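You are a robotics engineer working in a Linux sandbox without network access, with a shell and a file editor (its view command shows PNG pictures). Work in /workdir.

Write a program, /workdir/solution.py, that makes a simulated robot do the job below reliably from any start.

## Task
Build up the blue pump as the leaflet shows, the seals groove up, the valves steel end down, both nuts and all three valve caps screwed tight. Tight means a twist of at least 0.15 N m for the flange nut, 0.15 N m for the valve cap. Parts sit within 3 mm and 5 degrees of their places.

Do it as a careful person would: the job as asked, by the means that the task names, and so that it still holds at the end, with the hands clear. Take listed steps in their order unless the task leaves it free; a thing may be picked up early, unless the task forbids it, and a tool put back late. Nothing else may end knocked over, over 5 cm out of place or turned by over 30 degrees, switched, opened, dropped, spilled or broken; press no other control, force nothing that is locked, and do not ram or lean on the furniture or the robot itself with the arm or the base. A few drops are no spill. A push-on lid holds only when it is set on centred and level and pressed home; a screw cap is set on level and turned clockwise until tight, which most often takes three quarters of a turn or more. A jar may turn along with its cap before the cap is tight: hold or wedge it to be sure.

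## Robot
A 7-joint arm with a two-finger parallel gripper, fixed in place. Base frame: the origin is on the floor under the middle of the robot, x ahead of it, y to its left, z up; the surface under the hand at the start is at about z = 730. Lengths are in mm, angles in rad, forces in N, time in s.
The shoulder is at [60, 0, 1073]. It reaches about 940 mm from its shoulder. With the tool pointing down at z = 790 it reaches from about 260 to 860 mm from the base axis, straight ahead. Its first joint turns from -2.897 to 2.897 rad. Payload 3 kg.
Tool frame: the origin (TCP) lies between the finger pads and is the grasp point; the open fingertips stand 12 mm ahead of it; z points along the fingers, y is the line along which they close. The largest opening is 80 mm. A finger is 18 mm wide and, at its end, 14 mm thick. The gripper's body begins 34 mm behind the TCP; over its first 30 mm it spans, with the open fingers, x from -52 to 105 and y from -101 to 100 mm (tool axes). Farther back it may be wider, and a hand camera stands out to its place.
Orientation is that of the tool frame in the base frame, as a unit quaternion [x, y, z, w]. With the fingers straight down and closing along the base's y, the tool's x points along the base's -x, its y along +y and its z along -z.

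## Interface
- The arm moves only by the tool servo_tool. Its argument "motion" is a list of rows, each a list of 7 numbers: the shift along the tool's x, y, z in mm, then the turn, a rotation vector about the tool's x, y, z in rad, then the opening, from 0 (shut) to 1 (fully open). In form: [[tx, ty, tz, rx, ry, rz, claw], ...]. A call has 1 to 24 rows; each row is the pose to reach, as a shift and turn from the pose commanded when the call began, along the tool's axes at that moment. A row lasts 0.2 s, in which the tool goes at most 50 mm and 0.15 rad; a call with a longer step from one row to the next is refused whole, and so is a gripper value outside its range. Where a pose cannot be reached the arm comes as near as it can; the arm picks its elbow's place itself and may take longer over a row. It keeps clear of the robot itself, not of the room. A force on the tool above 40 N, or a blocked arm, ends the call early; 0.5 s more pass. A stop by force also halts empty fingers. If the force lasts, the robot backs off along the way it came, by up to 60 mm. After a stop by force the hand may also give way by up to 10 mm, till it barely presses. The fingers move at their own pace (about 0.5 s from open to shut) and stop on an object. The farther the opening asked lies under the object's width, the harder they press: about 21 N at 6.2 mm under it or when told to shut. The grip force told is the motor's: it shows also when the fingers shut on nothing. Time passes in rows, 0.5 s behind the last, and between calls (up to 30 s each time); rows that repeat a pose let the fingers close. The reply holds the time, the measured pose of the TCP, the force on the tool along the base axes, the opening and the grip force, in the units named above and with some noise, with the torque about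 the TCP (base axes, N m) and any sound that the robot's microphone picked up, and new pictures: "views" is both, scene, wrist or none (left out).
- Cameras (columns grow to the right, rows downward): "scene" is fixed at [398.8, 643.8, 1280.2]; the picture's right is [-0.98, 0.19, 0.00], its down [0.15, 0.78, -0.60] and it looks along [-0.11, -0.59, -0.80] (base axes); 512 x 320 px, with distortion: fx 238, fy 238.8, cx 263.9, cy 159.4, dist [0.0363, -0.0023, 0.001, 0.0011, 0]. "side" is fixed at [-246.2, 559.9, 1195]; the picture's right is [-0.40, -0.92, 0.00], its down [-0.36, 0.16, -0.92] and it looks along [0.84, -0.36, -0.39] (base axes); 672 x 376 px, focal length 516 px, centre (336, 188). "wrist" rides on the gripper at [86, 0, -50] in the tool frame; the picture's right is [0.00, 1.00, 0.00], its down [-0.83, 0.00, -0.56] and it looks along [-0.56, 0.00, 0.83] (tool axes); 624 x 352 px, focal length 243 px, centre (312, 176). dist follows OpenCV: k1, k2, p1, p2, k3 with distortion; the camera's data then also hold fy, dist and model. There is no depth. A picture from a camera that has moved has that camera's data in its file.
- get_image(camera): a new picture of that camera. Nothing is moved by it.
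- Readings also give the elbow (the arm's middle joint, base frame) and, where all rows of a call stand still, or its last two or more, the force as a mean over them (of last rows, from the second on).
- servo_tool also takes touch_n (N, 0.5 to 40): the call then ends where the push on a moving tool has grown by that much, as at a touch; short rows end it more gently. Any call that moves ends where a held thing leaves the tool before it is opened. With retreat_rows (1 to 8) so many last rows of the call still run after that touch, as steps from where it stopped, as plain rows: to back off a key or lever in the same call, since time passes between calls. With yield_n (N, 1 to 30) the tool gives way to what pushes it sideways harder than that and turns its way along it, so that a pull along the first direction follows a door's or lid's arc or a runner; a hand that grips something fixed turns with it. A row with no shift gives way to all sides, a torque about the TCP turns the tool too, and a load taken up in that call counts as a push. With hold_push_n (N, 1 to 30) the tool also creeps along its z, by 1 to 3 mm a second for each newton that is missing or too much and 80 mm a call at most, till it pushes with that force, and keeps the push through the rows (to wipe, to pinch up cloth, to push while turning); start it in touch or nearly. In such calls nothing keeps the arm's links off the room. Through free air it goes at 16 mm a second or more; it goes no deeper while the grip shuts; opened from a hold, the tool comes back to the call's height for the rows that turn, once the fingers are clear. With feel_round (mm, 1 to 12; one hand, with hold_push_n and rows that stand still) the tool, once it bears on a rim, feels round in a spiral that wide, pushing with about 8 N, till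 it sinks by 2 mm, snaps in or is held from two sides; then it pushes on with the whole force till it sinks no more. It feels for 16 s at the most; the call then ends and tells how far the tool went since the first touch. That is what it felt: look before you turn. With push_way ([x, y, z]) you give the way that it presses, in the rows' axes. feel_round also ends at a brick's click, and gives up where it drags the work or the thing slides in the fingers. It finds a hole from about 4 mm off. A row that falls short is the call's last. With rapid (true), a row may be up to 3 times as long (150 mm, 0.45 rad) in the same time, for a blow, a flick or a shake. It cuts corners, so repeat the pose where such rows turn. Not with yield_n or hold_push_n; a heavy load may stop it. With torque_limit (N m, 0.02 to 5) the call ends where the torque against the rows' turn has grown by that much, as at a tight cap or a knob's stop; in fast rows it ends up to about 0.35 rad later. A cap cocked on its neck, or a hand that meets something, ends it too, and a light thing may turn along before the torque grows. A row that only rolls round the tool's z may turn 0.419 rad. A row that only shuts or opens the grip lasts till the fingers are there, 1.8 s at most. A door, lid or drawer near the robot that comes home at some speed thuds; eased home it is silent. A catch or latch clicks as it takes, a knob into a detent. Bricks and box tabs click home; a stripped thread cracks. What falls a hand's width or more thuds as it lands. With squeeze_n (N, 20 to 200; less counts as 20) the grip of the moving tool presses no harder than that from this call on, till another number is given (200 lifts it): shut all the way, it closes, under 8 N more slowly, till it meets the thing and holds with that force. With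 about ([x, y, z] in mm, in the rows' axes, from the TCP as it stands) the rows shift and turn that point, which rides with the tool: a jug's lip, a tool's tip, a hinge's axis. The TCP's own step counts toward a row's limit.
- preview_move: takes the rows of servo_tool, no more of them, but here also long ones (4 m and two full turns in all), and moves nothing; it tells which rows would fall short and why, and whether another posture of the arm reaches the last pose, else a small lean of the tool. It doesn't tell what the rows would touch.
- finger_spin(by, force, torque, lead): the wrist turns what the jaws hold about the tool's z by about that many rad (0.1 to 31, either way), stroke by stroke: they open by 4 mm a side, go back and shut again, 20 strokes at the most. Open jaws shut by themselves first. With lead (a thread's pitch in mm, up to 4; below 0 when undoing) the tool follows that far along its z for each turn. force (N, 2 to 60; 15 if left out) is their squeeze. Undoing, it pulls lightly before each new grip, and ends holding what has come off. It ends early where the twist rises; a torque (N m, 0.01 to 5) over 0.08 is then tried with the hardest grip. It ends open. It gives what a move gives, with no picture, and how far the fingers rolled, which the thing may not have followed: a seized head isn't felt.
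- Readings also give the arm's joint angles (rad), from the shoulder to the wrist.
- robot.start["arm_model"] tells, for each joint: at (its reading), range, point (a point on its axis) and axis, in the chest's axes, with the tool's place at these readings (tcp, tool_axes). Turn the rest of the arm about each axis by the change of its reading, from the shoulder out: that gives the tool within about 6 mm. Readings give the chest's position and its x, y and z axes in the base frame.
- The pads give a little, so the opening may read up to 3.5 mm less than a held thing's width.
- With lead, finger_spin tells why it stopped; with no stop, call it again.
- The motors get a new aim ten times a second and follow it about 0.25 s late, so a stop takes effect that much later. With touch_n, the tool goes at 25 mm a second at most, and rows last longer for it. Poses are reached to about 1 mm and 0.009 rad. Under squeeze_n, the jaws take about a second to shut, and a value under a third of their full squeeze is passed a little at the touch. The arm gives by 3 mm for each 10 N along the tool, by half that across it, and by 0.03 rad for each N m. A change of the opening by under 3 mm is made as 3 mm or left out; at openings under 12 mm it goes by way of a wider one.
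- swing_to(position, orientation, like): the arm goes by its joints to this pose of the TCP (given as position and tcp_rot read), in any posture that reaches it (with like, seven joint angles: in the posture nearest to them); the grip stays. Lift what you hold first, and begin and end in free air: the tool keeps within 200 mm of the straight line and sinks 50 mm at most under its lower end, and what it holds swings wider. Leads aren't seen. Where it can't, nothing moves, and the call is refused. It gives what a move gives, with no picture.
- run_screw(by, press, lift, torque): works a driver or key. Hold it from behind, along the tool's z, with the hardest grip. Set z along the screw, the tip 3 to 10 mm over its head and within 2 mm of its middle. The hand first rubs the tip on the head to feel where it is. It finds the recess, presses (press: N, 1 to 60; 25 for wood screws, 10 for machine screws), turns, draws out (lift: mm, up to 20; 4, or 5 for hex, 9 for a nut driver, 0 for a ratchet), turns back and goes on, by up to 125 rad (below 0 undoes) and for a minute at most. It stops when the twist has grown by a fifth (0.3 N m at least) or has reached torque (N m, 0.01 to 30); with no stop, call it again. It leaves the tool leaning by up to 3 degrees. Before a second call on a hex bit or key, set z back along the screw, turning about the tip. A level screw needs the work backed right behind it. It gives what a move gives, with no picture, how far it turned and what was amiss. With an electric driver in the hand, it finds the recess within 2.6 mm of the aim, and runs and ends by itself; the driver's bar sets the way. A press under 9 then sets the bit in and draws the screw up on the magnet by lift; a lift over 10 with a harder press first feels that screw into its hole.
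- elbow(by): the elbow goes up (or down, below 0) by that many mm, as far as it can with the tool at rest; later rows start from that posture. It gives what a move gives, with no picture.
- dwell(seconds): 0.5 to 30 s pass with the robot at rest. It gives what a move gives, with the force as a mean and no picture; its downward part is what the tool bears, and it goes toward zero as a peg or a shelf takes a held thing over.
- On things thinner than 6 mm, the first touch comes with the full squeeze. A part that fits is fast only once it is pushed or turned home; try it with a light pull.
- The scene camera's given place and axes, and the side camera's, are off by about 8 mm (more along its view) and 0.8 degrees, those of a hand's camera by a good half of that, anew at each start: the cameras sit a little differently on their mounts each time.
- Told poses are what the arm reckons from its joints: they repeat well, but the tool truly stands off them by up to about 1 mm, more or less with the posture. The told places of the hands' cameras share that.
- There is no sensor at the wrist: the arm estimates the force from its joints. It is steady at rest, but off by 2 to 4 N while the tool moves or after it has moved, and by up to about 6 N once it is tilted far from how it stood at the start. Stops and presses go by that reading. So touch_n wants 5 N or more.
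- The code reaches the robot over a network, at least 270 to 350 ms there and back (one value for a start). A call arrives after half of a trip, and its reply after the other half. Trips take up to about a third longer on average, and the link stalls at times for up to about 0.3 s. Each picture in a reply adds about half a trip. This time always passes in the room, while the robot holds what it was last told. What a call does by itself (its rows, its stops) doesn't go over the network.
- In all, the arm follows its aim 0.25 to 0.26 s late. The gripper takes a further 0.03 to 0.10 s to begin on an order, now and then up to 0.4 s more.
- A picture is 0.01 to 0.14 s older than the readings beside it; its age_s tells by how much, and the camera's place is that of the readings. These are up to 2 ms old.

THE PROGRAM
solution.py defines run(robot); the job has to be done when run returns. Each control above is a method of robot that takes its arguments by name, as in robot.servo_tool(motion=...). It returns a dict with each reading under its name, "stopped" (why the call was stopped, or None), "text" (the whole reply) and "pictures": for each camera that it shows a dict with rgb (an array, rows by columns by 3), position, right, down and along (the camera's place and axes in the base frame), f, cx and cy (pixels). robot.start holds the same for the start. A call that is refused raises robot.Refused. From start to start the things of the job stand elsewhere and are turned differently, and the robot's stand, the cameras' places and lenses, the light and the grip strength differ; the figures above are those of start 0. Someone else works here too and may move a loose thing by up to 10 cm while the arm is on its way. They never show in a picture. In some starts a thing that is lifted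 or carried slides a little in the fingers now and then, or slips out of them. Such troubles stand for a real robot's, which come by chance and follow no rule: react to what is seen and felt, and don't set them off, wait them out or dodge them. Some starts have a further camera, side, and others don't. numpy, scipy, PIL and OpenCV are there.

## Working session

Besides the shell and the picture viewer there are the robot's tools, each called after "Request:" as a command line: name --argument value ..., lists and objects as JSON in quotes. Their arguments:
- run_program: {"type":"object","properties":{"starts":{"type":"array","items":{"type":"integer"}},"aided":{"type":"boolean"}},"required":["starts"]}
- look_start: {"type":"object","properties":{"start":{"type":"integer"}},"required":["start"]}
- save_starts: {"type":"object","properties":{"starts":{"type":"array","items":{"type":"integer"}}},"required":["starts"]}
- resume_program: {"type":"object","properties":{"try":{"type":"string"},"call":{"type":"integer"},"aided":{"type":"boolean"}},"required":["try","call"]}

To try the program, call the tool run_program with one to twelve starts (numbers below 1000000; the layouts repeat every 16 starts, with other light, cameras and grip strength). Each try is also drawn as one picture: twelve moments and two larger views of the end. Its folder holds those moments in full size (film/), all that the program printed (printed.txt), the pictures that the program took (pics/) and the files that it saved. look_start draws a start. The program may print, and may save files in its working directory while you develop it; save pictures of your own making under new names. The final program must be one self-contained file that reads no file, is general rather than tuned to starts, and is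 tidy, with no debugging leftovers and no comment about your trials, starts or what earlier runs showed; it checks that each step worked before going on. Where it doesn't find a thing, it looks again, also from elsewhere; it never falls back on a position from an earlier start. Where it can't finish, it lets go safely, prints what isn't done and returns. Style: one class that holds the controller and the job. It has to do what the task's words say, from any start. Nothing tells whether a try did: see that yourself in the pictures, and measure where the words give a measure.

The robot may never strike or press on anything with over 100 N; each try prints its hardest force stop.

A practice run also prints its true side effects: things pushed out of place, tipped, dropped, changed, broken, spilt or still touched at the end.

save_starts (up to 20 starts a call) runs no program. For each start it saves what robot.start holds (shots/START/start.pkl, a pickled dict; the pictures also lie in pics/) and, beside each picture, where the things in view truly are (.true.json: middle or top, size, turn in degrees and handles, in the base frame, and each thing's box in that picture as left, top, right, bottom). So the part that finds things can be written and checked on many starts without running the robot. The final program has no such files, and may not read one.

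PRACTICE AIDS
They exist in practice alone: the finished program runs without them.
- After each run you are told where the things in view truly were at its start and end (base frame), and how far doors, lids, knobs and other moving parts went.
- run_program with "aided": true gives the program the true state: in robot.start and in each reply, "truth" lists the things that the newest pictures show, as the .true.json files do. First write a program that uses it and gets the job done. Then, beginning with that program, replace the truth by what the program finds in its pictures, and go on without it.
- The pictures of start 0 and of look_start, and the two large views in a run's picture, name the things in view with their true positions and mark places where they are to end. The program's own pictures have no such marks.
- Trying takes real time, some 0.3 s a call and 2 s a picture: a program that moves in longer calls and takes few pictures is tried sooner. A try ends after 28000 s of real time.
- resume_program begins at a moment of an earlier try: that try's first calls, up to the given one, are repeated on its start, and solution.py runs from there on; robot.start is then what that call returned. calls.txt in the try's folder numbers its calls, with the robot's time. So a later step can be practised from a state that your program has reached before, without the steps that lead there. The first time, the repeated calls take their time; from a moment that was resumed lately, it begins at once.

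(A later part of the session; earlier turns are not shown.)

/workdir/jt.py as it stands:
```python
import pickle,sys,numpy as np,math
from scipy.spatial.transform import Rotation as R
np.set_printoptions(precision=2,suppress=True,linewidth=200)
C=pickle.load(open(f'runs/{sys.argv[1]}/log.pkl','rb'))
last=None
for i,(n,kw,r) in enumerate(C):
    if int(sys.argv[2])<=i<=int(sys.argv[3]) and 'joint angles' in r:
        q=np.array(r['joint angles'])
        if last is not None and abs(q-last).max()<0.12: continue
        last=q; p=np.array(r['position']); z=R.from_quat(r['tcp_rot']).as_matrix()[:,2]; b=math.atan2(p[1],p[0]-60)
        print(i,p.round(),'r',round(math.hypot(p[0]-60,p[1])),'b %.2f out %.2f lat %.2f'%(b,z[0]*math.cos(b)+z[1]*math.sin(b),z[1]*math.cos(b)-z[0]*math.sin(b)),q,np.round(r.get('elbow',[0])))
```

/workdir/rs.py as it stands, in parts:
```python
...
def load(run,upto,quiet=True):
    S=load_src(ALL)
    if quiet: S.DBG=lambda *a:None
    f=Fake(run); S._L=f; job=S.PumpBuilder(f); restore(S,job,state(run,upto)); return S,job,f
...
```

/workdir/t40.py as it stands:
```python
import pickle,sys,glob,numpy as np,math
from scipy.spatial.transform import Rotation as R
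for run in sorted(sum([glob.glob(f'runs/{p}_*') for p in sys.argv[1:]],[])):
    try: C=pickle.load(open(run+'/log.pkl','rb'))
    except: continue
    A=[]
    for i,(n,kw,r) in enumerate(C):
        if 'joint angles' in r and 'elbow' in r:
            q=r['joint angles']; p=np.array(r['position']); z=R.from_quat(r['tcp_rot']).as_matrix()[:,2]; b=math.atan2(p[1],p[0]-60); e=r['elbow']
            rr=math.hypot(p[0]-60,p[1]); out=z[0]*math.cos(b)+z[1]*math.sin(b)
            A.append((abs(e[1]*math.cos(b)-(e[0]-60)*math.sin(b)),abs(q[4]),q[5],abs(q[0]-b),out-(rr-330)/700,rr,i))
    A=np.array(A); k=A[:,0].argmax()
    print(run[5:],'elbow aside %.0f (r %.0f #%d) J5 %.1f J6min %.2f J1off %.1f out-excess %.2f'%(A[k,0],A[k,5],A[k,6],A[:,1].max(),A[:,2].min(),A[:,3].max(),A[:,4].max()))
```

```bash
cd /workdir; python3 jt.py 050_start77 0 300 | cut -c1-135; python3 t40.py 050
```

```text
0 [ 155.  357. 1028.] r 370 b 1.31 out -0.00 lat -0.00 [ 1.3  -0.5   0.01  2.69  0.01  0.95  1.3 ] [  38.  -76. 1390.]
2 [ 403.  344. 1050.] r 486 b 0.79 out -0.30 lat 0.00 [ 1.15  0.02 -0.36  2.06  0.01  1.36 -0.01] [ 120.   63. 1388.]
4 [377. 345. 960.] r 469 b 0.83 out -0.39 lat 0.01 [ 1.14  0.14 -0.33  2.15  0.05  1.25 -0.01] [ 135.  100. 1375.]
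6 [406. 372. 931.] r 508 b 0.82 out -0.06 lat 0.08 [ 1.26  0.13 -0.46  2.31  0.2   0.79  0.77] [ 130.   97. 1377.]
8 [405. 374. 930.] r 508 b 0.83 out -0.06 lat -0.08 [ 1.13  0.12 -0.29  2.31 -0.07  0.79 -0.81] [ 131.   97. 1377.]
10 [405. 373. 940.] r 508 b 0.82 out -0.01 lat -0.39 [ 1.17  0.11 -0.25  2.31 -0.5   0.84 -1.08] [ 123.   98. 1378.]
12 [406. 372. 930.] r 508 b 0.82 out 0.07 lat -0.07 [ 1.02  0.07 -0.18  2.41 -0.11  0.6  -2.27] [ 127.   81. 1382.]
14 [412. 381. 940.] r 518 b 0.82 out 0.28 lat -0.08 [ 0.99  0.03 -0.17  2.51 -0.23  0.32 -2.64] [ 122.   69. 1386.]
16 [400. 372. 884.] r 503 b 0.83 out -0.00 lat -0.00 [ 1.06  0.18 -0.22  2.39  0.07  0.58 -2.9 ] [ 143.  111. 1369.]
18 [364. 406. 886.] r 508 b 0.93 out -0.00 lat -0.00 [ 1.22  0.2  -0.28  2.37  0.1   0.59 -1.5 ] [ 130.  123. 1368.]
24 [399. 373. 885.] r 504 b 0.83 out 0.00 lat 0.00 [ 1.39  0.21 -0.55  2.38  0.2   0.59 -0.1 ] [ 126.  125. 1367.]
26 [400. 371. 886.] r 503 b 0.83 out 0.00 lat 0.00 [ 1.66  0.26 -0.8   2.38  0.34  0.61  1.37] [ 108.  141. 1364.]
28 [436. 337. 848.] r 505 b 0.73 out -0.01 lat -0.00 [ 1.49  0.37 -0.72  2.36  0.47  0.55  1.17] [ 127.  168. 1345.]
30 [435. 336. 885.] r 504 b 0.73 out 0.01 lat -0.00 [ 1.57  0.26 -0.81  2.38  0.34  0.59  1.27] [ 120.  137. 1363.]
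32 [435. 335. 929.] r 503 b 0.73 out 0.01 lat -0.01 [ 1.63  0.13 -0.9   2.38  0.15  0.68  1.4 ] [ 119.   95. 1380.]
33 [364. 338. 930.] r 454 b 0.84 out -0.00 lat 0.01 [ 1.58 -0.06 -0.75  2.53 -0.06  0.66  0.09] [ 116.   41. 1392.]
34 [414. 174. 931.] r 394 b 0.46 out -0.28 lat -0.09 [ 1.5  -0.15 -1.02  2.52 -0.24  1.01 -0.11] [ 130.   -8. 1392.]
36 [293. 294. 930.] r 375 b 0.90 out -0.29 lat 0.03 [ 1.64 -0.17 -0.75  2.57 -0.1   0.99  0.2 ] [ 116.   10. 1395.]
38 [175. 414. 932.] r 430 b 1.30 out -0.25 lat 0.15 [ 1.79  0.01 -0.54  2.42  0.17  0.99  0.35] [  85.   80. 1389.]
40 [257. 500. 930.] r 537 b 1.20 out -0.27 lat 0.12 [ 1.75  0.36 -0.62  2.01  0.34  1.16  0.15] [  77.  180. 1345.]
42 [379. 378. 931.] r 495 b 0.87 out -0.29 lat 0.02 [ 1.61  0.27 -0.77  2.16  0.22  1.11 -0.08] [ 112.  143. 1362.]
44 [498. 259. 930.] r 508 b 0.53 out -0.29 lat -0.08 [ 1.39  0.34 -0.86  2.12  0.2   1.1  -0.39] [ 150.  142. 1353.]
46 [442. 330. 931.] r 505 b 0.71 out 0.00 lat -0.00 [ 1.3   0.1  -0.58  2.37  0.08  0.69 -1.71] [ 131.   84. 1380.]
47 [478. 237. 929.] r 480 b 0.52 out 0.28 lat -0.09 [ 1.13 -0.04 -0.65  2.63 -0.39  0.27 -2.52] [ 127.   27. 1391.]
49 [357. 358. 931.] r 466 b 0.88 out 0.28 lat -0.09 [ 1.4  -0.09 -0.56  2.67 -0.44  0.28 -2.48] [ 111.   34. 1394.]
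51 [238. 477. 930.] r 509 b 1.21 out 0.27 lat -0.12 [ 1.55  0.04 -0.35  2.53 -0.36  0.31 -2.4 ] [  90.   89. 1386.]
53 [321. 564. 930.] r 621 b 1.14 out 0.41 lat -0.14 [ 1.49  0.31 -0.36  2.24 -0.24  0.2  -2.53] [ 103.  167. 1350.]
55 [441. 442. 930.] r 584 b 0.86 out 0.42 lat -0.13 [ 1.34  0.23 -0.49  2.37 -0.25  0.13 -2.58] [ 131.  131. 1364.]
57 [563. 322. 929.] r 597 b 0.57 out 0.42 lat -0.13 [ 1.1   0.27 -0.52  2.33 -0.09  0.14 -2.71] [ 167.  119. 1358.]
59 [545. 312. 905.] r 576 b 0.57 out -0.00 lat 0.00 [ 1.06  0.35 -0.5   2.11  0.25  0.73 -2.13] [ 181.  136. 1344.]
60 [545. 312. 794.] r 576 b 0.57 out -0.00 lat 0.00 [ 0.97  0.59 -0.38  2.09  0.41  0.54 -2.24] [ 220.  180. 1293.]
71 [544. 311. 905.] r 575 b 0.57 out -0.00 lat 0.00 [ 1.06  0.35 -0.49  2.12  0.24  0.73 -2.13] [ 181.  134. 1345.]
72 [465. 307. 905.] r 508 b 0.65 out -0.00 lat 0.00 [ 1.17  0.17 -0.52  2.37  0.14  0.64 -1.81] [ 146.   98. 1373.]
85 [465. 306. 833.] r 508 b 0.65 out -0.00 lat 0.00 [ 1.13  0.35 -0.44  2.36  0.33  0.48 -1.94] [ 169.  146. 1344.]
91 [465. 307. 905.] r 508 b 0.65 out 0.00 lat -0.00 [ 1.17  0.17 -0.51  2.37  0.14  0.64 -1.81] [ 146.   98. 1373.]
92 [327. 271. 906.] r 380 b 0.79 out 0.00 lat 0.00 [ 1.25 -0.21 -0.5   2.78 -0.19  0.55 -1.49] [  99.   -7. 1397.]
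93 [326. 273. 821.] r 381 b 0.80 out 0.00 lat 0.01 [ 1.29  0.12 -0.45  2.77  0.23  0.26 -1.78] [ 125.   98. 1378.]
98 [326. 273. 802.] r 381 b 0.80 out -0.00 lat 0.01 [ 1.23  0.2  -0.36  2.76  0.35  0.21 -1.88] [ 133.  120. 1368.]
99 [327. 272. 771.] r 381 b 0.80 out 0.01 lat -0.00 [ 1.11  0.31 -0.2   2.72  0.49  0.12 -1.98] [ 152.  148. 1349.]
108 [326. 271. 930.] r 380 b 0.79 out -0.00 lat -0.00 [ 1.29 -0.29 -0.54  2.77 -0.25  0.65 -1.44] [  94.  -34. 1396.]
109 [421. 156. 930.] r 393 b 0.41 out -0.00 lat 0.01 [ 1.11 -0.28 -0.75  2.72 -0.3   0.65 -1.73] [  97.  -53. 1393.]
110 [422. 156. 806.] r 394 b 0.41 out 0.00 lat -0.00 [ 1.16  0.25 -0.63  2.7   0.56  0.28 -2.35] [ 161.  111. 1363.]
116 [422. 156. 779.] r 394 b 0.41 out 0.00 lat -0.00 [ 1.02  0.34 -0.46  2.67  0.72  0.22 -2.48] [ 182.  130. 1346.]
121 [421. 156. 904.] r 393 b 0.41 out -0.00 lat -0.00 [ 1.23 -0.22 -0.88  2.73 -0.32  0.57 -1.72] [ 115.  -37. 1393.]
122 [320. 364. 906.] r 447 b 0.95 out 0.12 lat 0.05 [ 1.29 -0.04 -0.34  2.65  0.09  0.41  0.26] [ 105.   55. 1392.]
123 [318. 363. 837.] r 446 b 0.95 out 0.13 lat 0.06 [ 1.32  0.18 -0.3   2.64  0.48  0.21 -0.06] [ 117.  125. 1369.]
125 [319. 364. 929.] r 447 b 0.95 out 0.13 lat 0.06 [ 1.34 -0.11 -0.4   2.65  0.03  0.46  0.28] [ 101.   32. 1395.]
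126 [364. 337. 930.] r 454 b 0.84 out 0.00 lat -0.00 [ 1.28 -0.05 -0.45  2.54 -0.04  0.65  0.08] [ 111.   45. 1393.]
127 [388. 198. 930.] r 384 b 0.54 out -0.29 lat -0.07 [ 1.11 -0.12 -0.55  2.55 -0.14  0.99 -0.11] [ 113.   10. 1395.]
129 [269. 320. 930.] r 382 b 0.99 out -0.29 lat 0.06 [ 1.36 -0.11 -0.39  2.55  0.02  0.99  0.18] [  99.   32. 1396.]
131 [150. 438. 930.] r 448 b 1.37 out -0.25 lat 0.16 [ 1.5   0.06 -0.19  2.36  0.19  1.    0.41] [  82.   97. 1384.]
133 [232. 524. 929.] r 552 b 1.25 out -0.26 lat 0.13 [ 1.47  0.34 -0.27  1.96  0.23  1.14  0.29] [ 101.  178. 1344.]
135 [353. 404. 930.] r 499 b 0.94 out -0.29 lat 0.05 [ 1.29  0.22 -0.37  2.15  0.13  1.09  0.05] [ 129.  130. 1365.]
137 [474. 283. 930.] r 501 b 0.60 out -0.29 lat -0.05 [ 1.13  0.24 -0.53  2.14  0.07  1.09 -0.23] [ 159.  113. 1363.]
139 [443. 328. 931.] r 505 b 0.71 out 0.00 lat 0.00 [ 1.03  0.09 -0.32  2.37  0.05  0.69 -1.69] [ 136.   77. 1381.]
140 [453. 262. 930.] r 472 b 0.59 out 0.28 lat -0.09 [ 0.92 -0.06 -0.36  2.65 -0.39  0.27 -2.52] [ 118.   29. 1393.]
142 [331. 382. 929.] r 468 b 0.95 out 0.28 lat -0.09 [ 1.1  -0.07 -0.17  2.67 -0.36  0.26 -2.55] [ 100.   47. 1394.]
144 [212. 502. 929.] r 525 b 1.28 out 0.26 lat -0.14 [ 1.24  0.08  0.03  2.47 -0.42  0.35 -2.29] [  93.  102. 1382.]
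146 [297. 587. 930.] r 634 b 1.19 out 0.40 lat -0.17 [ 1.2   0.32 -0.04  2.16 -0.58  0.29 -2.23] [ 127.  165. 1346.]
148 [418. 467. 930.] r 589 b 0.92 out 0.42 lat -0.12 [ 0.96  0.22 -0.09  2.34 -0.54  0.17 -2.38] [ 151.  118. 1363.]
151 [537. 346. 929.] r 589 b 0.63 out 0.41 lat -0.12 [ 0.76  0.23 -0.17  2.34 -0.48  0.17 -2.41] [ 178.   93. 1363.]
153 [400. 358. 914.] r 494 b 0.81 out 0.16 lat -0.08 [ 1.05  0.05 -0.24  2.52 -0.17  0.42 -0.09] [ 125.   75. 1384.]
154 [319. 365. 904.] r 447 b 0.95 out 0.00 lat -0.00 [ 1.1  -0.01 -0.15  2.57 -0.    0.57  1.35] [ 107.   66. 1389.]
155 [319. 363. 830.] r 446 b 0.95 out 0.00 lat 0.00 [ 1.08  0.2  -0.12  2.58  0.07  0.36  1.29] [ 136.  122. 1366.]
157 [319. 363. 905.] r 446 b 0.95 out -0.00 lat -0.01 [ 1.09 -0.01 -0.13  2.57 -0.01  0.58  1.35] [ 107.   65. 1390.]
158 [318. 364. 905.] r 447 b 0.95 out 0.00 lat -0.00 [ 1.06 -0.01 -0.11  2.57 -0.01  0.57  0.16] [ 107.   66. 1390.]
159 [319. 363. 800.] r 446 b 0.95 out -0.00 lat -0.00 [ 1.08  0.29 -0.11  2.56  0.11  0.29  0.09] [ 148.  146. 1351.]
161 [318. 363. 905.] r 445 b 0.95 out -0.00 lat -0.00 [ 1.1  -0.01 -0.14  2.58 -0.01  0.58  0.18] [ 106.   64. 1390.]
162 [319. 364. 905.] r 446 b 0.95 out 0.00 lat 0.01 [ 1.07 -0.01 -0.12  2.58  0.01  0.57 -1.01] [ 107.   65. 1390.]
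163 [319. 363. 830.] r 446 b 0.95 out 0.00 lat 0.00 [ 1.13  0.21 -0.16  2.57  0.09  0.36 -1.08] [ 134.  125. 1366.]
165 [318. 363. 906.] r 446 b 0.95 out 0.00 lat 0.00 [ 1.13 -0.01 -0.17  2.58 -0.    0.57 -1.  ] [ 106.   64. 1390.]
166 [319. 364. 904.] r 447 b 0.95 out -0.00 lat 0.00 [ 1.08 -0.   -0.13  2.57  0.    0.58 -2.97] [ 107.   66. 1389.]
167 [318. 363. 800.] r 446 b 0.95 out -0.00 lat 0.00 [ 1.1   0.29 -0.12  2.56  0.13  0.3  -3.06] [ 146.  147. 1352.]
169 [319. 363. 904.] r 446 b 0.95 out -0.00 lat 0.00 [ 1.1  -0.01 -0.15  2.57 -0.    0.58 -2.97] [ 107.   66. 1389.]
170 [318. 364. 906.] r 446 b 0.95 out 0.21 lat -0.07 [ 0.95 -0.05 -0.01  2.71 -0.26  0.28 -0.29] [ 100.   54. 1393.]
171 [318. 364. 905.] r 446 b 0.95 out 0.28 lat -0.10 [ 0.83 -0.05  0.07  2.73 -0.5   0.18  0.77] [ 101.   54. 1392.]
172 [317. 364. 799.] r 445 b 0.96 out 0.28 lat -0.10 [ 1.05  0.35 -0.27  2.51 -1.49 -0.03  1.69] [ 171.  148. 1342.]
178 [318. 363. 764.] r 445 b 0.95 out 0.28 lat -0.10 [ 0.9   0.47 -0.1   2.39 -1.86  0.01  2.06] [ 202.  163. 1318.]
179 [318. 363. 749.] r 445 b 0.95 out 0.28 lat -0.10 [ 0.67  0.51  0.12  2.37 -1.92  0.11  2.05] [ 232.  148. 1308.]
183 [318. 362. 905.] r 445 b 0.95 out 0.28 lat -0.10 [ 0.47 -0.06  0.45  2.74 -0.38  0.18  0.68] [  94.   57. 1393.]
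184 [314. 286. 905.] r 383 b 0.85 out 0.21 lat -0.20 [ 0.37 -0.24  0.51  2.9  -0.37  0.26  1.14] [  39.   35. 1397.]
185 [313. 286. 784.] r 382 b 0.85 out 0.21 lat -0.20 [ 1.73  0.43 -0.88  2.81 -0.62 -0.18  1.47] [  94.  187. 1339.]
186 [313. 286. 756.] r 381 b 0.85 out 0.21 lat -0.20 [ 1.66  0.55 -0.79  2.77 -0.59 -0.27  1.5 ] [  98.  219. 1312.]
191 [313. 285. 905.] r 381 b 0.85 out 0.21 lat -0.20 [ 1.8  -0.37 -1.05  2.81 -1.13  0.56  1.66] [ 148.  -59. 1382.]
192 [313. 286. 904.] r 382 b 0.85 out 0.00 lat 0.00 [ 2.1  -0.66 -1.38  2.71 -0.95  0.83  0.29] [ 222. -116. 1332.]
193 [314. 286. 795.] r 382 b 0.84 out 0.00 lat 0.00 [ 2.63 -0.6  -2.04  2.64 -1.24  0.56  0.49] [ 279.  -37. 1312.]
198 [316. 286. 764.] r 384 b 0.84 out 0.00 lat 0.00 [ 2.69 -0.74 -2.13  2.58 -1.42  0.62  0.59] [ 312.  -45. 1276.]
199 [315. 287. 744.] r 384 b 0.84 out 0.00 lat 0.00 [ 2.63 -0.92 -2.1   2.55 -1.57  0.76  0.64] [ 337.  -74. 1230.]
203 [314. 286. 904.] r 383 b 0.84 out -0.01 lat -0.00 [ 2.16 -0.82 -1.43  2.68 -1.07  0.98  0.38] [ 252. -141. 1296.]
204 [335. 437. 906.] r 516 b 1.01 out 0.01 lat -0.00 [ 2.77 -0.97 -1.68  2.25 -1.14  1.13 -0.61] [ 338.  -20. 1244.]
207 [335. 437. 836.] r 517 b 1.01 out -0.00 lat -0.00 [ 2.86 -1.04 -1.85  2.23 -1.27  1.05 -0.56] [ 355.   -2. 1213.]
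213 [335. 436. 905.] r 516 b 1.01 out -0.00 lat 0.00 [ 2.77 -1.01 -1.67  2.24 -1.16  1.16 -0.61] [ 343.  -23. 1234.]
214 [157. 406. 904.] r 418 b 1.34 out 0.01 lat -0.00 [ 2.78 -0.91 -1.52  2.57 -1.15  1.05  0.03] [ 321.   -9. 1269.]
215 [158. 408. 794.] r 420 b 1.33 out 0.00 lat -0.00 [ 2.86 -1.6  -1.76  2.52 -1.75  1.48  0.14] [ 386.  -11. 1049.]
221 [160. 408. 744.] r 420 b 1.33 out 0.00 lat -0.00 [ 2.86 -1.69 -1.87  2.47 -1.89  1.48  0.13] [ 380.  -12. 1011.]
226 [160. 409. 906.] r 421 b 1.33 out 0.00 lat -0.00 [ 2.83 -1.36 -1.49  2.53 -1.39  1.45  0.12] [ 378.  -16. 1144.]
227 [284. 384. 905.] r 444 b 1.04 out -0.00 lat 0.01 [ 2.61 -1.41 -1.5   2.46 -1.41  1.49 -0.31] [ 370.  -88. 1129.]
228 [284. 384. 842.] r 444 b 1.04 out -0.00 lat 0.01 [ 2.63 -1.43 -1.66  2.45 -1.54  1.4  -0.3 ] [ 374.  -82. 1111.]
232 [315. 382. 842.] r 459 b 0.98 out -0.01 lat 0.01 [ 2.6  -1.43 -1.66  2.41 -1.53  1.4  -0.43] [ 372.  -91. 1111.]
244 [349. 394. 850.] r 489 b 0.94 out -0.01 lat 0.01 [ 2.64 -1.37 -1.67  2.31 -1.47  1.37 -0.57] [ 373.  -77. 1127.]
249 [359. 387. 842.] r 489 b 0.91 out -0.01 lat 0.01 [ 2.64 -1.25 -1.73  2.31 -1.41  1.25 -0.62] [ 366.  -75. 1161.]
263 [383. 371. 847.] r 492 b 0.86 out -0.01 lat 0.01 [ 2.61 -1.1  -1.77  2.31 -1.31  1.11 -0.75] [ 349.  -77. 1203.]
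270 [425. 344. 852.] r 502 b 0.76 out 0.00 lat 0.00 [ 2.56 -0.97 -1.81  2.29 -1.22  1.02 -0.85] [ 331.  -83. 1235.]
277 [435. 337. 930.] r 504 b 0.73 out 0.00 lat 0.00 [ 2.43 -0.91 -1.62  2.29 -1.05  1.12 -0.92] [ 304. -102. 1265.]
278 [365. 336. 930.] r 454 b 0.83 out -0.00 lat -0.00 [ 2.33 -0.57 -1.52  2.48 -0.79  0.87  0.61] [ 234.  -63. 1342.]
279 [439. 149. 930.] r 407 b 0.37 out -0.27 lat -0.11 [ 1.95 -0.67 -1.5   2.42 -0.77  1.26  0.21] [ 208. -148. 1323.]
281 [318. 270. 929.] r 373 b 0.81 out -0.30 lat -0.00 [ 2.19 -0.6  -1.38  2.54 -0.61  1.17  0.53] [ 223.  -90. 1342.]
283 [200. 389. 931.] r 413 b 1.23 out -0.26 lat 0.13 [ 2.69 -0.49 -1.51  2.45 -0.41  1.05  0.73] [ 226.   12. 1354.]
285 [282. 474. 930.] r 523 b 1.13 out -0.28 lat 0.10 [ 1.99  0.43 -0.94  2.05  0.45  1.18  0.  ] [  50.  187. 1340.]
287 [404. 353. 931.] r 493 b 0.80 out -0.30 lat 0.01 [ 1.83  0.39 -1.07  2.15  0.36  1.15 -0.26] [  90.  169. 1351.]
289 [523. 235. 930.] r 519 b 0.47 out -0.28 lat -0.10 [ 1.51  0.5  -1.08  2.07  0.36  1.15 -0.56] [ 144.  181. 1332.]
291 [442. 328. 930.] r 504 b 0.71 out 0.00 lat -0.00 [ 1.53  0.12 -0.81  2.37  0.14  0.69 -1.74] [ 124.   92. 1380.]
292 [502. 213. 931.] r 491 b 0.45 out 0.28 lat -0.08 [ 1.33 -0.02 -0.91  2.6  -0.32  0.29 -2.58] [ 134.   29. 1390.]
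294 [382. 334. 928.] r 464 b 0.80 out 0.29 lat -0.09 [ 1.54 -0.1  -0.79  2.67 -0.54  0.28 -2.41] [ 119.   25. 1393.]
296 [261. 453. 931.] r 496 b 1.15 out 0.28 lat -0.10 [ 1.72  0.   -0.59  2.58 -0.35  0.29 -2.47] [  95.   75. 1389.]
298 [348. 537. 930.] r 610 b 1.08 out 0.41 lat -0.12 [ 1.6   0.3  -0.51  2.29 -0.02  0.17 -2.76] [  95.  165. 1353.]
300 [467. 418. 930.] r 584 b 0.80 out 0.42 lat -0.12 [ 1.45  0.26 -0.63  2.39  0.    0.11 -2.79] [ 126.  138. 1362.]
050_start54 elbow aside 181 (r 584 #164) J5 1.3 J6min -0.04 J1off 1.3 out-excess -0.03
050_start55 elbow aside 240 (r 550 #273) J5 1.7 J6min -0.03 J1off 2.4 out-excess 0.19
050_start56 elbow aside 228 (r 408 #1207) J5 1.7 J6min -0.11 J1off 2.1 out-excess 0.08
050_start58 elbow aside 251 (r 401 #560) J5 1.4 J6min -0.30 J1off 2.8 out-excess 0.15
050_start59 elbow aside 141 (r 557 #441) J5 1.9 J6min 0.07 J1off 1.0 out-excess 0.14
050_start62 elbow aside 163 (r 558 #797) J5 0.9 J6min -0.07 J1off 1.1 out-excess 0.05
050_start69 elbow aside 245 (r 540 #610) J5 1.7 J6min 0.01 J1off 2.7 out-excess 0.08
050_start73 elbow aside 153 (r 582 #936) J5 1.2 J6min -0.02 J1off 1.3 out-excess 0.03
050_start76 elbow aside 179 (r 592 #313) J5 1.7 J6min -0.16 J1off 2.4 out-excess 0.10
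050_start77 elbow aside 320 (r 421 #219) J5 1.9 J6min -0.29 J1off 1.9 out-excess 0.14
```

```bash
cd /workdir; grep -n -B12 -A8 "!! 226" runs/050_start55/out.txt | cut -c1-160; python3 jt.py 050_start55 100 232 | cut -c1-135; echo; grep -B12 -A45 "RIM (0, 0) 855.1" runs/050_start69/out.txt | grep -v "   lower" | cut -c1-160
```

```text
58-  inhand hover w 30.9 f 23.6
59-   lower 0.5 False [ 0.2 -0.2  0.1]
60-  seen 0.62
61-pick 193 seal [428.9  160.73] yaw 1.22 [0. 0. 0.] 12
62-   travel [ 0.    0.97 -0.2 ]  [ 1.48  0.45 -0.88  2.61  1.    0.41 -1.53]
63-  refind seal [-0.03  0.1 ] str 0.82 share 0.88 None est [428.87 160.82]
64-  down [-0.37 -0.22 -0.1 ] 
65-  shut [-0.37 -0.22  0.  ] 26.4 1.6 
66-  inhand shut w 26.4 f 1.6
67-   travel [ 0.01 -1.33  0.2 ]  [ 1.88 -0.22 -2.21  2.55 -0.39  0.49 -1.57]
68-  inhand hover w 26.4 f 1.4
69-   lower 0.8 False [-0.6  0.1  3.2]
70:  !! 226 [495.1, -119.8, 823.8] 20.7 stopped in row 15: the force on the tool passed its limit at 40 N (the
71-   lower 4.3 True [-0.2 -1.2  4.4]
72-  !! 227 [495.0, -119.9, 823.3] 20.7 stopped in row 3: the force on the tool passed its limit at 40 N (the 
73-   lower 3.8 True [-0.3 -0.5  6.4]
74-  press -0.7
75-pick 229 seal [596.75 228.01] yaw 1.4 [0. 0. 0.] 12
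76-   travel [-0.35  0.19  0.1 ]  [ 2.63 -0.89 -2.21  2.   -1.02  0.81 -0.36]
77-  refind seal [0.22 0.38] str 0.83 share 0.85 None est [596.97 228.39]
78-  down [-0.37 -0.39 -0.3 ] 
100 [495.  22. 876.] r 435 b 0.05 out 0.00 lat -0.00 [ 1.39  0.18 -1.28  2.61  0.35  0.51 -1.77] [ 152.   63. 1380.]
101 [495.  22. 837.] r 435 b 0.05 out 0.00 lat -0.00 [ 1.11  0.31 -0.96  2.58  0.61  0.45 -1.95] [ 183.   97. 1359.]
105 [495.  22. 869.] r 436 b 0.05 out -0.00 lat 0.00 [ 1.31  0.2  -1.2   2.6   0.41  0.51 -1.82] [ 158.   70. 1376.]
107 [495.  22. 905.] r 436 b 0.05 out -0.01 lat -0.00 [ 1.84  0.16 -1.75  2.6   0.28  0.59 -1.72] [ 129.   55. 1387.]
108 [368. 172. 905.] r 353 b 0.51 out 0.00 lat 0.00 [ 2.53  0.69 -1.86  2.79  0.96  0.85 -0.78] [ -45.  171. 1331.]
109 [368. 172. 794.] r 353 b 0.51 out 0.00 lat 0.00 [ 1.9   0.53 -1.11  2.73  1.27  0.49 -0.99] [  68.  205. 1327.]
113 [368. 172. 762.] r 352 b 0.51 out 0.00 lat 0.00 [ 1.76  0.62 -0.94  2.67  1.44  0.49 -1.11] [  84.  231. 1303.]
118 [366. 172. 905.] r 352 b 0.51 out -0.00 lat -0.01 [ 2.56  0.65 -1.89  2.8   0.91  0.81 -0.73] [ -40.  159. 1340.]
119 [ 497. -121.  903.] r 453 b -0.27 out -0.01 lat 0.00 [ 1.74 -0.04 -2.02  2.55 -0.06  0.58 -1.81] [ 141.  -34. 1387.]
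120 [ 495. -118.  861.] r 450 b -0.27 out 0.01 lat -0.00 [ 1.9  -0.21 -2.22  2.56 -0.38  0.48 -1.57] [ 159.  -88. 1372.]
121 [ 495. -118.  841.] r 451 b -0.27 out 0.00 lat -0.00 [ 1.96 -0.29 -2.3   2.54 -0.5   0.45 -1.48] [ 171. -108. 1361.]
130 [ 495. -120.  870.] r 451 b -0.27 out 0.00 lat -0.00 [ 1.87 -0.18 -2.19  2.56 -0.31  0.5  -1.62] [ 155.  -78. 1376.]
132 [ 495. -120.  905.] r 451 b -0.27 out 0.00 lat -0.00 [ 1.77 -0.01 -2.04  2.56 -0.02  0.57 -1.83] [ 140.  -26. 1389.]
133 [446. -71. 916.] r 393 b -0.18 out -0.00 lat 0.00 [ 2.01  0.31 -2.13  2.72  0.46  0.64 -2.08] [ 100.   80. 1387.]
134 [445. -69. 915.] r 391 b -0.18 out -0.00 lat 0.00 [ 1.98  0.33 -2.09  2.72  0.5   0.65 -1.93] [ 100.   87. 1385.]
135 [338. 115. 907.] r 301 b 0.39 out -0.01 lat -0.00 [ 2.8   0.63 -2.2   2.97  0.77  0.75 -1.53] [ -57.  113. 1357.]
138 [332. 127. 880.] r 300 b 0.44 out 0.00 lat 0.00 [ 2.72  0.57 -2.03  2.97  0.91  0.66 -1.57] [ -38.  124. 1359.]
139 [326. 139. 853.] r 300 b 0.48 out 0.00 lat 0.00 [ 2.6   0.49 -1.82  2.96  1.03  0.57 -1.61] [ -11.  137. 1361.]
140 [320. 150. 826.] r 301 b 0.52 out -0.01 lat -0.00 [ 2.4   0.35 -1.58  2.94  1.04  0.41 -1.58] [  36.  133. 1370.]
141 [316. 160. 804.] r 302 b 0.56 out 0.00 lat 0.00 [ 2.08  0.29 -1.2   2.9   1.15  0.3  -1.64] [  69.  143. 1367.]
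143 [314. 163. 763.] r 302 b 0.57 out 0.00 lat 0.00 [ 1.79  0.48 -0.85  2.79  1.53  0.35 -1.92] [  78.  203. 1329.]
144 [313. 164. 744.] r 302 b 0.57 out 0.00 lat -0.01 [ 1.75  0.56 -0.78  2.75  1.65  0.38 -2.  ] [  78.  226. 1308.]
153 [313. 165. 904.] r 302 b 0.58 out -0.00 lat 0.00 [ 1.07 -0.5  -0.65  3.   -0.52  0.62 -0.47] [  59. -107. 1382.]
154 [496. -70. 906.] r 442 b -0.16 out 0.00 lat -0.00 [ 1.3  -0.2  -1.5   2.58 -0.36  0.61 -1.48] [ 124.  -77. 1384.]
155 [496. -69. 862.] r 441 b -0.16 out 0.00 lat 0.00 [ 1.76 -0.27 -2.    2.58 -0.52  0.5  -1.36] [ 156. -100. 1369.]
156 [495. -69. 841.] r 441 b -0.16 out 0.00 lat 0.00 [ 1.87 -0.34 -2.13  2.56 -0.64  0.47 -1.27] [ 170. -118. 1357.]
165 [495. -69. 869.] r 440 b -0.16 out 0.00 lat -0.00 [ 1.71 -0.24 -1.93  2.58 -0.48  0.52 -1.39] [ 150.  -93. 1373.]
167 [496. -70. 906.] r 441 b -0.16 out 0.00 lat -0.00 [ 1.24 -0.14 -1.44  2.59 -0.27  0.58 -1.54] [ 126.  -59. 1387.]
168 [504.  95. 904.] r 454 b 0.21 out -0.01 lat 0.00 [ 1.13  0.03 -0.91  2.54  0.04  0.58  1.19] [ 144.   25. 1388.]
169 [504. 104. 904.] r 456 b 0.23 out -0.00 lat -0.00 [ 1.13  0.03 -0.9   2.54  0.04  0.58  1.34] [ 145.   29. 1387.]
170 [506. 103. 794.] r 458 b 0.23 out 0.00 lat -0.00 [ 0.94  0.42 -0.6   2.48  0.67  0.38  0.87] [ 211.  127. 1333.]
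174 [505. 103. 744.] r 457 b 0.23 out 0.00 lat -0.00 [ 0.82  0.56 -0.45  2.42  0.86  0.31  0.73] [ 244.  145. 1300.]
178 [505. 103. 906.] r 457 b 0.23 out -0.01 lat -0.01 [ 1.27  0.04 -1.03  2.53  0.05  0.59  1.32] [ 144.   31. 1387.]
179 [495. -14. 904.] r 435 b -0.03 out -0.01 lat 0.01 [ 1.25 -0.11 -1.31  2.6  -0.18  0.58 -1.34] [ 132.  -37. 1389.]
180 [495. -20. 904.] r 436 b -0.05 out 0.00 lat 0.01 [ 1.26 -0.12 -1.34  2.61 -0.2   0.57 -1.47] [ 130.  -44. 1389.]
181 [495. -21. 861.] r 435 b -0.05 out -0.00 lat -0.00 [ 1.14  0.22 -1.12  2.6   0.43  0.49 -1.93] [ 171.   65. 1373.]
182 [495. -21. 840.] r 435 b -0.05 out -0.00 lat -0.00 [ 1.02  0.29 -0.97  2.58  0.56  0.46 -2.02] [ 189.   80. 1362.]
188 [495. -20. 819.] r 436 b -0.05 out 0.00 lat 0.00 [ 0.9   0.35 -0.83  2.57  0.69  0.42 -2.11] [ 208.   89. 1350.]
190 [495. -19. 838.] r 435 b -0.04 out 0.00 lat 0.00 [ 1.01  0.3  -0.96  2.58  0.6   0.45 -2.04] [ 191.   82. 1361.]
191 [496. -21. 869.] r 436 b -0.05 out -0.00 lat -0.00 [ 1.18  0.19 -1.17  2.6   0.37  0.5  -1.89] [ 165.   56. 1377.]
193 [496. -21. 906.] r 436 b -0.05 out -0.00 lat -0.00 [ 1.77  0.14 -1.79  2.6   0.25  0.59 -1.8 ] [ 133.   43. 1388.]
194 [429. 160. 905.] r 402 b 0.41 out 0.00 lat -0.01 [ 2.28  0.46 -1.77  2.67  0.72  0.7  -1.32] [  40.  147. 1364.]
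195 [429. 162. 793.] r 403 b 0.41 out 0.00 lat 0.00 [ 1.48  0.45 -0.88  2.61  1.    0.41 -1.53] [ 139.  178. 1335.]
200 [429. 160. 761.] r 402 b 0.41 out 0.00 lat -0.00 [ 1.37  0.55 -0.73  2.56  1.18  0.38 -1.66] [ 158.  202. 1310.]
206 [428. 161. 905.] r 401 b 0.41 out -0.00 lat -0.00 [ 2.33  0.39 -1.82  2.68  0.64  0.67 -1.26] [  48.  129. 1373.]
207 [ 495. -119.  904.] r 451 b -0.27 out -0.01 lat 0.00 [ 1.72 -0.02 -1.99  2.55 -0.04  0.58 -1.81] [ 141.  -30. 1388.]
208 [ 495. -122.  861.] r 452 b -0.27 out 0.00 lat -0.00 [ 1.88 -0.22 -2.21  2.55 -0.39  0.49 -1.57] [ 159.  -92. 1370.]
209 [ 495. -121.  838.] r 452 b -0.27 out 0.00 lat -0.00 [ 1.95 -0.3  -2.3   2.54 -0.53  0.46 -1.47] [ 171. -113. 1358.]
229 [ 495. -120.  905.] r 451 b -0.27 out 0.00 lat -0.00 [ 1.69 -0.02 -1.96  2.56 -0.03  0.58 -1.82] [ 140.  -27. 1388.]
230 [597. 229. 905.] r 584 b 0.40 out -0.00 lat 0.00 [ 2.61 -0.57 -2.16  2.06 -0.63  0.85 -0.58] [ 275.  -46. 1315.]
231 [596. 228. 794.] r 583 b 0.40 out -0.00 lat 0.00 [ 2.63 -0.89 -2.21  2.   -1.02  0.81 -0.36] [ 334.  -77. 1233.]

  press -0.4
pick 407 nut [ 697.18 -381.57] yaw 0.33 [0. 0. 0.] 12
   travel [ 0.72 -1.33  0.6 ]  [ 2.14 -1.11 -2.45  1.26 -0.75  1.01 -0.54]
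  refind nut [-2.38 -0.1 ] str 0.78 share 0.78 None est [ 694.8  -381.67]
  down [ 0.3   0.17 -0.1 ] 
  shut [0.2  0.07 0.  ] 16.4 37.9 
  inhand shut w 16.4 f 37.9
   travel [ 0.33 -0.14 -0.7 ]  [ 1.68 -0.73 -2.04  1.99 -0.83  0.95 -1.5 ]
  inhand hover w 16.1 f 38.0
  RIM (0, 0) 855.1
  RIM (1.3, 0) 855.1
  RIM (-1.3, 0) 858.1
  RIM (2.6, 0) 857.8
  RIM (-2.6, 0) 859.8
  RIM (0, 1) 855.0
  RIM (0, -1) 857.7
  RIM (3.9, 0) 860.1
  RIM (-3.9, 0) 859.9
FAILED nut -92.0 483
spots [0]
aside 483 [ 472.45 -168.86  730.  ] 0.35 12
   travel [-0.55  0.66  0.1 ]  [ 1.85 -0.52 -2.4   2.48 -0.94  0.44 -0.07]
  inhand aside w 16.1 f 37.2
pick 493 nut [ 473.2 -168.7] yaw 0.36 [0. 0. 0.] 12
   travel [ 1.4 -0.7 -0.2]  [ 1.84 -0.47 -2.36  2.49 -0.85  0.44 -0.14]
  refind nut [-0.4  -0.11] str 0.7 share 0.66 None est [ 472.8  -168.81]
  down [-0.1  -0.29 -0.1 ] 
  shut [ 0.2  -0.09  0.3 ] 16.4 37.6 
  inhand shut w 16.4 f 37.6
   travel [-0.17  0.46  0.  ]  [ 1.68 -0.72 -2.05  2.   -0.81  0.94 -1.51]
  inhand hover w 16.4 f 38.1
  set 852.0
   spin 2.09 [ 594.4 -260.6  867.4] 2.09  26.4
   spin 2.09 [ 595.3 -261.   868.7] 2.09  26.3
   spin 2.09 [ 595.6 -260.3  867.8] 2.09  26.3
   spin 2.08 [ 596.2 -260.8  866.5] 2.08  26.4
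   spin 2.1 [ 595.6 -260.4  866.7] 2.09  26.3
```

```bash
cd /workdir; awk '/FAILED nut/{p=1} p' runs/050_start56/out.txt | grep -E "^pick|inspect|shut|aside|lower|down|spots" | grep -v "inhand shut" | head -75 | cut -c1-150; grep -A10 "^pick.*nut" runs/050_start76/out.txt | cut -c1-150
```

```text
inspect 741 [518.89 286.73] 4 ('nut', 3.14, array([518.69, 284.03]), np.float64(0.0), np.float64(0.85)) None
pick 741 nut [518.69 284.03] yaw 8.38 [ 0.  -0.5  0. ] 10
  down [-0.19  0.07 -0.5 ] 
  shut [-0.19  0.07 -0.6 ] 23.0 23.0 
spots [2, 2, 2, 2, 2, 2, 2, 2, 2, 0]
aside 754 [255.21 374.4  730.  ] 2.88 12
  inhand aside w 23.0 f 23.0
   lower 0.3 False [1.4 2.1 2.3]
inspect 810 [280.68 365.96] 4 ('nut', 3.14, array([279.46, 367.22]), np.float64(0.0), np.float64(0.83)) None
pick 810 nut [279.46 367.22] yaw 2.62 [0.  0.9 0. ] 12
  down [ 0.34  0.08 -0.1 ] 
  shut [0.24 0.08 0.  ] 22.9 22.5 
spots [2, 2, 2, 2, 2, 2, 2, 2, 0]
aside 821 [268.03 322.1  730.  ] 6.02 11.5
  inhand aside w 22.9 f 23.0
   lower 0.0 False [1.4 0.5 2. ]
inspect 869 [ 35.99 383.94] 3 None None
inspect 886 [297.74 312.25] 4 ('nut', 3.14, array([294.56, 314.56]), np.float64(0.0), np.float64(0.8)) None
pick 886 nut [294.56 314.56] yaw 3.14 [ 0.  -0.5  0. ] 10
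  down [ 0.44 -0.16  0.4 ] 
  shut [-0.66 -0.36  0.3 ] 22.9 22.3 
spots [2, 2, 2, 2, 0]
aside 896 [255.21 374.4  730.  ] 2.88 10
  inhand aside w 22.9 f 23.0
   lower 0.4 False [1.7 2.5 2. ]
inspect 948 [283.51 365.97] 4 ('nut', 3.14, array([282.67, 365.84]), np.float64(0.0), np.float64(0.75)) None
pick 948 nut [282.67 365.84] yaw 2.62 [0.  0.9 0. ] 12
  down [-0.07 -0.34  0.  ] 
  shut [-0.07 -0.44  0.1 ] 23.0 23.4 
spots [2, 2, 2, 2, 2, 2, 2, 2, 0]
aside 961 [255.21 374.4  730.  ] 6.02 12
  inhand aside w 23.0 f 23.0
   lower 0.0 False [1.2 0.3 1.1]
inspect 1012 [283.51 365.97] 4 ('nut', 3.14, array([281.4 , 366.87]), np.float64(0.0), np.float64(0.8)) None
pick 1012 nut [281.4  366.87] yaw 2.62 [0.  0.9 0. ] 12
  down [ 0.2  -0.07  0.7 ] 
  shut [0.3  0.03 1.  ] 22.9 23.4 
spots [2, 2, 2, 2, 2, 2, 2, 0]
aside 1021 [255.21 374.4  730.  ] 6.02 12
  inhand aside w 22.9 f 22.5
   lower -0.4 False [1.4 0.7 0.5]
inspect 1074 [278.52 371.33] 4 ('nut', 3.14, array([277.14, 368.4 ]), np.float64(0.0), np.float64(0.73)) None
pick 1074 nut [277.14 368.4 ] yaw 2.62 [0.  0.9 0. ] 11.5
  down [-0.44 -0.    0.  ] 
  shut [-0.44 -0.2   0.3 ] 23.0 23.4 
spots [2, 2, 2, 2, 2, 2, 0]
aside 1088 [255.21 374.4  730.  ] 2.88 8.5
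  inhand aside w 23.0 f 22.8
   lower 0.0 False [-0.4 -4.3  2.1]
inspect 1141 [248.13 381.46] 4 ('nut', 1.88, array([247.13, 381.18]), np.float64(2.99), np.float64(0.42)) None
pick 1141 nut [247.13 381.18] yaw 6.13 [ 0.  -0.5  0. ] 12
  down [-0.13 -0.08 -0.6 ] 
  shut [-0.13  0.12 -0.4 ] 23.0 22.7 
spots [2, 0]
aside 1153 [318.96 310.87 730.  ] 2.53 10
  inhand aside w 23.0 f 22.8
   lower 0.3 False [ 2.1 -0.1  4.1]
inspect 1209 [316.93 317.09] 4 ('nut', 0.0, array([316.94, 317.04]), np.float64(0.01), np.float64(0.68)) None
pick 1209 nut [316.94 317.04] yaw 3.24 [0. 0. 0.] 11.5
  down [0.18 0.18 0.1 ] 
  shut [0.18 0.08 0.2 ] 16.6 23.2 
   lower 4.1 True [ 1.  -1.5  1.8]
   lower 4.1 True [ 1.  -1.9  2.2]
   lower 5.5 True [ 0.  -1.9  3.2]
   lower 5.4 True [ 1.  -2.2  1.3]
pick 1304 nut [578.78 442.43] yaw 1.31 [0. 0. 0.] 8.5
  down [ 0.44 -0.31  0.5 ] 
  shut [ 0.04  0.49 -0.4 ] 16.6 22.9 
   lower 3.9 True [ 2.2 -0.6  2.4]
   lower 3.9 True [ 1.8 -0.6  2.9]
   lower 5.2 True [ 0.7 -1.8  1.5]
   lower 5.2 True [ 0.1 -2.5  0.8]
pick 1413 valve [411.15 253.84] yaw 1.31 [0. 0. 0.] 12
  down [0.2  0.24 0.2 ] 
  shut [0.4  0.14 0.4 ] 14.8 23.1 
pick 375 nut [588.16 372.8 ] yaw 1.04 [0.  0.2 0. ] 10
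   travel [ 0.64  0.2  -0.2 ]  [ 0.24  0.84  0.47  1.61 -0.51  1.   -0.11]
  refind nut [0.72 0.01] str 0.84 share 0.98 None est [588.87 372.81]
  down [ 0.43  0.39 -0.2 ] 
  shut [ 0.33  0.19 -0.2 ] 16.5 21.1 
  inhand shut w 16.5 f 21.1
spots [0]
aside 386 [384.17 214.47 730.  ] 1.14 12
   travel [-0.17  0.43  0.1 ]  [ 0.02  0.33  0.5   2.59 -0.6   0.5  -0.06]
  inhand aside w 16.5 f 20.5
   lower 1.6 True [ 1.1 -0.8  0.6]
--
pick 395 nut [384.  214.8] yaw 1.13 [0. 0. 0.] 12
   travel [0.4 0.1 0.5]  [ 0.06  0.24  0.43  2.72 -0.45  0.22 -0.22]
  refind nut [ 0.26 -0.7 ] str 0.82 share 0.92 None est [384.26 214.1 ]
  down [0.04 0.   0.4 ] 
  shut [-0.06 -0.1   0.4 ] 16.5 20.9 
  inhand shut w 16.5 f 20.9
   travel [0.15 0.36 0.  ]  [-0.17  0.26  0.62  2.29 -0.26  0.66 -1.72]
  inhand hover w 16.5 f 20.9
   lower 7.6 True [ 1.  -0.7  0.6]
   lower 7.2 True [ 1.1 -0.3  0.1]
  RIM (0, 0) 855.2
--
pick 528 nut [762.81 170.73] yaw 5.15 [ 0.  -0.2  0. ] 12
   travel [ 0.09 -0.43 -0.4 ]  [ 0.41  0.9  -0.18  1.46 -0.08  0.77  1.5 ]
  refind nut [-0.39  0.36] str 0.83 share 0.94 None est [762.43 171.08]
  down [ 0.17 -0.18  0.  ] 
  shut [ 0.17 -0.38  0.1 ] 16.5 21.0 
  inhand shut w 16.5 f 21.0
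spots [0]
aside 543 [384.17 214.47 730.  ] 1.31 12
   travel [ 0.03  0.23 -0.4 ]  [ 0.29  0.31  0.42  2.7   1.02 -0.01 -1.66]
  inhand aside w 16.5 f 20.9
   lower 1.8 True [ 2.2 -1.3 -0.2]
--
pick 552 nut [383.8 215.1] yaw 7.33 [0. 0. 0.] 12
   travel [-1.3  0.1 -0.7]  [ 0.27  0.22  0.25  2.73 -0.28  0.2  -0.26]
  refind nut [0.85 0.05] str 0.81 share 0.98 None est [384.65 215.15]
  down [-0.05  0.15  0.2 ] 
  shut [-0.05  0.05  0.2 ] 16.5 21.5 
  inhand shut w 16.5 f 21.5
   travel [ 0.47 -0.43  0.9 ]  [ 0.27  0.17  0.53  2.39 -0.14  0.61 -1.45]
  inhand hover w 16.5 f 20.7
   lower 7.4 True [ 1.4 -1.   2.1]
   lower 7.1 True [ 1.7 -1.9 -0.1]
  RIM (0, 0) 855.1
```

```bash
cd /workdir; cat mkx.sh; cat x/rec.py; python3 - <<'E'
import pickle
C=pickle.load(open('runs/050_start55/log.pkl','rb'))
for i in (225,226,227,228):
    print(i,C[i][1].get('touch_n'),len(C[i][1]['motion']),C[i][1]['motion'][-1][:3]); print(C[i][2]['text'][:900]); print()
E
```

```text
cd /workdir && cat src/a_head.py src/b_arm.py src/c_cam.py src/d_see.py src/e_plan.py src/f_job.py src/dev.py x/pre.py $1 > solution.py && python3 -m py_compile solution.py
import copy
def make_fallen(job,K,n):
    side,*rest=[k for k in FALLEN if k.upright is K]
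    start=fallen(K,(180,K.grip_width+(4 if K is NUT else 0)))[0]; start.then=side
    flip=copy.copy(side); flip.tilt=math.pi-side.tilt+1e-9; flip.then=rest[0] if rest else K
    for _ in range(3):
        job.fetch(K)
        if job.set_aside(start): break
    thing=job.things[-1]; thing.kind=start
    if K is NUT: thing.yaw=0
    for m in range(n):
        for _ in range(3):
            kind=thing.kind; grip=job.plan_grip(thing)
            if not grip or not job.pick(thing,grip): DBG('NOGRIP',grip); return
            if job.serves(grip,kind): job.turn_over(); break
            job.set_aside(); thing=job.things[-1]
        thing=job.things[-1]; job.to_height(800,10)
        t=SHOW(job,_NM[K.name],'made'); DBG('MADE',K.name,m,t and t['tilt'],t and np.array(t['centre'][:2])-thing.place[:2])
        if not t or abs(t['tilt']-90)>30 or m==n-1: break
        thing.place=at_height(t['centre'],BENCH); thing.kind=flip
    thing.kind=UNKNOWN
def only(job,K):
    spare=copy.copy(K); spare.name='spare'; spare.upright=spare
    parts=sorted([t for t in job.things if t.kind is K],key=lambda t:-getattr(job.plan_grip(t),'merit',-99))
    for t in parts[1:]: t.kind=spare
    step=[s for s in STEPS if s.kind is K][0]
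    job.to_do=[(s,a) for s,a in job.to_do if s is not step]+[(step,0.0)]
def DEV(job):
    n=int(abs(job.pump[0])+abs(job.pump[1]))
    plan={0:[(SEAL,2),(NUT,2),(DOWEL,1)],1:[(SEAL,2),(VALVE,2),(RETAINER,1)],2:[(CAP,2),(VALVE,1),(NUT,1)],3:[(HEAD,2),(CAP,1)]}
    which=min(WHICH,key=lambda w:math.dist(w[:2],job.pump[:2]))[2]
    for K,n in plan[which]:
        try:
            if K is HEAD:
                job.fetch(HEAD); job.stand_up(); job.survey()
                t=SHOW(job,'head','made'); lying=[t for t in job.things if t.kind is LYING_HEAD]
                if lying and job.pick(lying[0],job.plan_grip(lying[0])):
                    job.held.turned+=math.pi; job.stand_up()
            else:
                only(job,K); make_fallen(job,K,n)
            DBG('RECOVER',K.name,len(_L.calls))
            job.survey(); job.fetch(K)
            t=SHOW(job,_NM[K.name],'got'); DBG('GOT',K.name,t and t['tilt'],len(_L.calls))
            job.set_aside()
        except RuntimeError as e:
            DBG('GAVE UP',e)
            if job.held: job.withdraw()
            job.to_do=[(s,a) for s,a in job.to_do if s.kind is not K]
WHICH=[(594,-68,0),(505,336,1),(320,544,2),(470,300,3),(595,-169,3),(400,370,2)]
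225 None 1 [-0.7253719012168517, 0.1457723256099562, -0.6271306506054847]
time_s: 326.8
position: [494.8, -120.1, 849.2]
tcp_rot: [0.708, -0.707, 0.002, 0.001]
wrist_force: [-0.1, 0.3, 0.6]
moment: [0.14, 0.01, -0.06]
gripper_width: 20.7
grasp_force: 0.0
joint angles: [1.916, -0.262, -2.255, 2.545, -0.466, 0.469, -1.508]
elbow: [165.1, -103.1, 1364.9]
joints allow a turn about the tool's z of: [3.84, -2.618]
chest position: [-0.1, 0.2, 1073.0]
chest axes: [[1.0, 0.0, 0.0001], [0.0, 1.0, -0.0002], [-0.0001, 0.0002, 1.0]]

226 13 15 [-0.12596537071554023, 0.041889567463575784, 29.699703331675227]
time_s: 330.7
position: [495.1, -119.8, 823.8]
tcp_rot: [0.708, -0.707, 0.001, 0.001]
wrist_force: [-0.2, -1.2, 4.4]
moment: [0.67, 0.17, 0.02]
gripper_width: 20.7
grasp_force: 0.0
joint angles: [1.997, -0.349, -2.361, 2.524, -0.611, 0.436, -1.403]
elbow: [179.9, -125.1, 1350.0]
joints allow a turn about the tool's z of: [3.665, -2.618]
chest position: [-0.1, 0.1, 1073.0]
chest axes: [[1.0, 0.0, 0.0001], [0.0, 1.0, 0.0], [-0.0001, 0.0, 1.0]]
stops so far: 1, the hardest at 40 N
stopped in row 15: the force on the tool passed its limit at 40 N (the readings are from after the stop); the commanded pose is now the measured one

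227 13 3 [-0.012155446676955072, -8.590421679826694e-06, 4.299982819156597]
time_s: 332.4
position: [495.0, -119.9, 823.3]
tcp_rot: [0.708, -0.707, 0.001, 0.001]
wrist_force: [-0.3, -0.5, 6.4]
moment: [0.5, 0.19, -0.02]
gripper_width: 20.7
grasp_force: 0.3
joint angles: [1.995, -0.351, -2.36, 2.522, -0.614, 0.436, -1.401]
elbow: [179.9, -125.1, 1350.0]
joints allow a turn about the tool's z of: [3.665, -2.618]
chest position: [-0.2, 0.1, 1073.0]
chest axes: [[1.0, 0.0, 0.0002], [0.0, 1.0, -0.0001], [-0.0002, 0.0001, 1.0]]
stops so far: 2, the hardest at 40 N
stopped in row 3: the force on the tool passed its limit at 40 N (the readings are from after the stop); the commanded pose is now the measured one

228 None 2 [0.028268480644081863, 1.9977724836806477e-05, -9.99996004455033]
time_s: 333.6
position: [495.0, -120.4, 831.3]
tcp_rot: [0.708, -0.707, 0.001, 0.001]
wrist_force: [0.5, -0.1, -0.4]
moment: [0.3, 0.1, -0.26]
gripper_width: 20.7
grasp_force: 0.2
joint angles: [1.962, -0.328, -2.321, 2.529, -0.578, 0.449, -1.428]
elbow: [174.8, -119.9, 1354.0]
joints allow a turn about the tool's z of: [3.665, -2.618]
chest position: [-0.0, 0.1, 1073.0]
chest axes: [[1.0, 0.0, 0.0], [0.0, 1.0, 0.0], [0.0, 0.0, 1.0]]
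stops so far: 2, the hardest at 40 N
```

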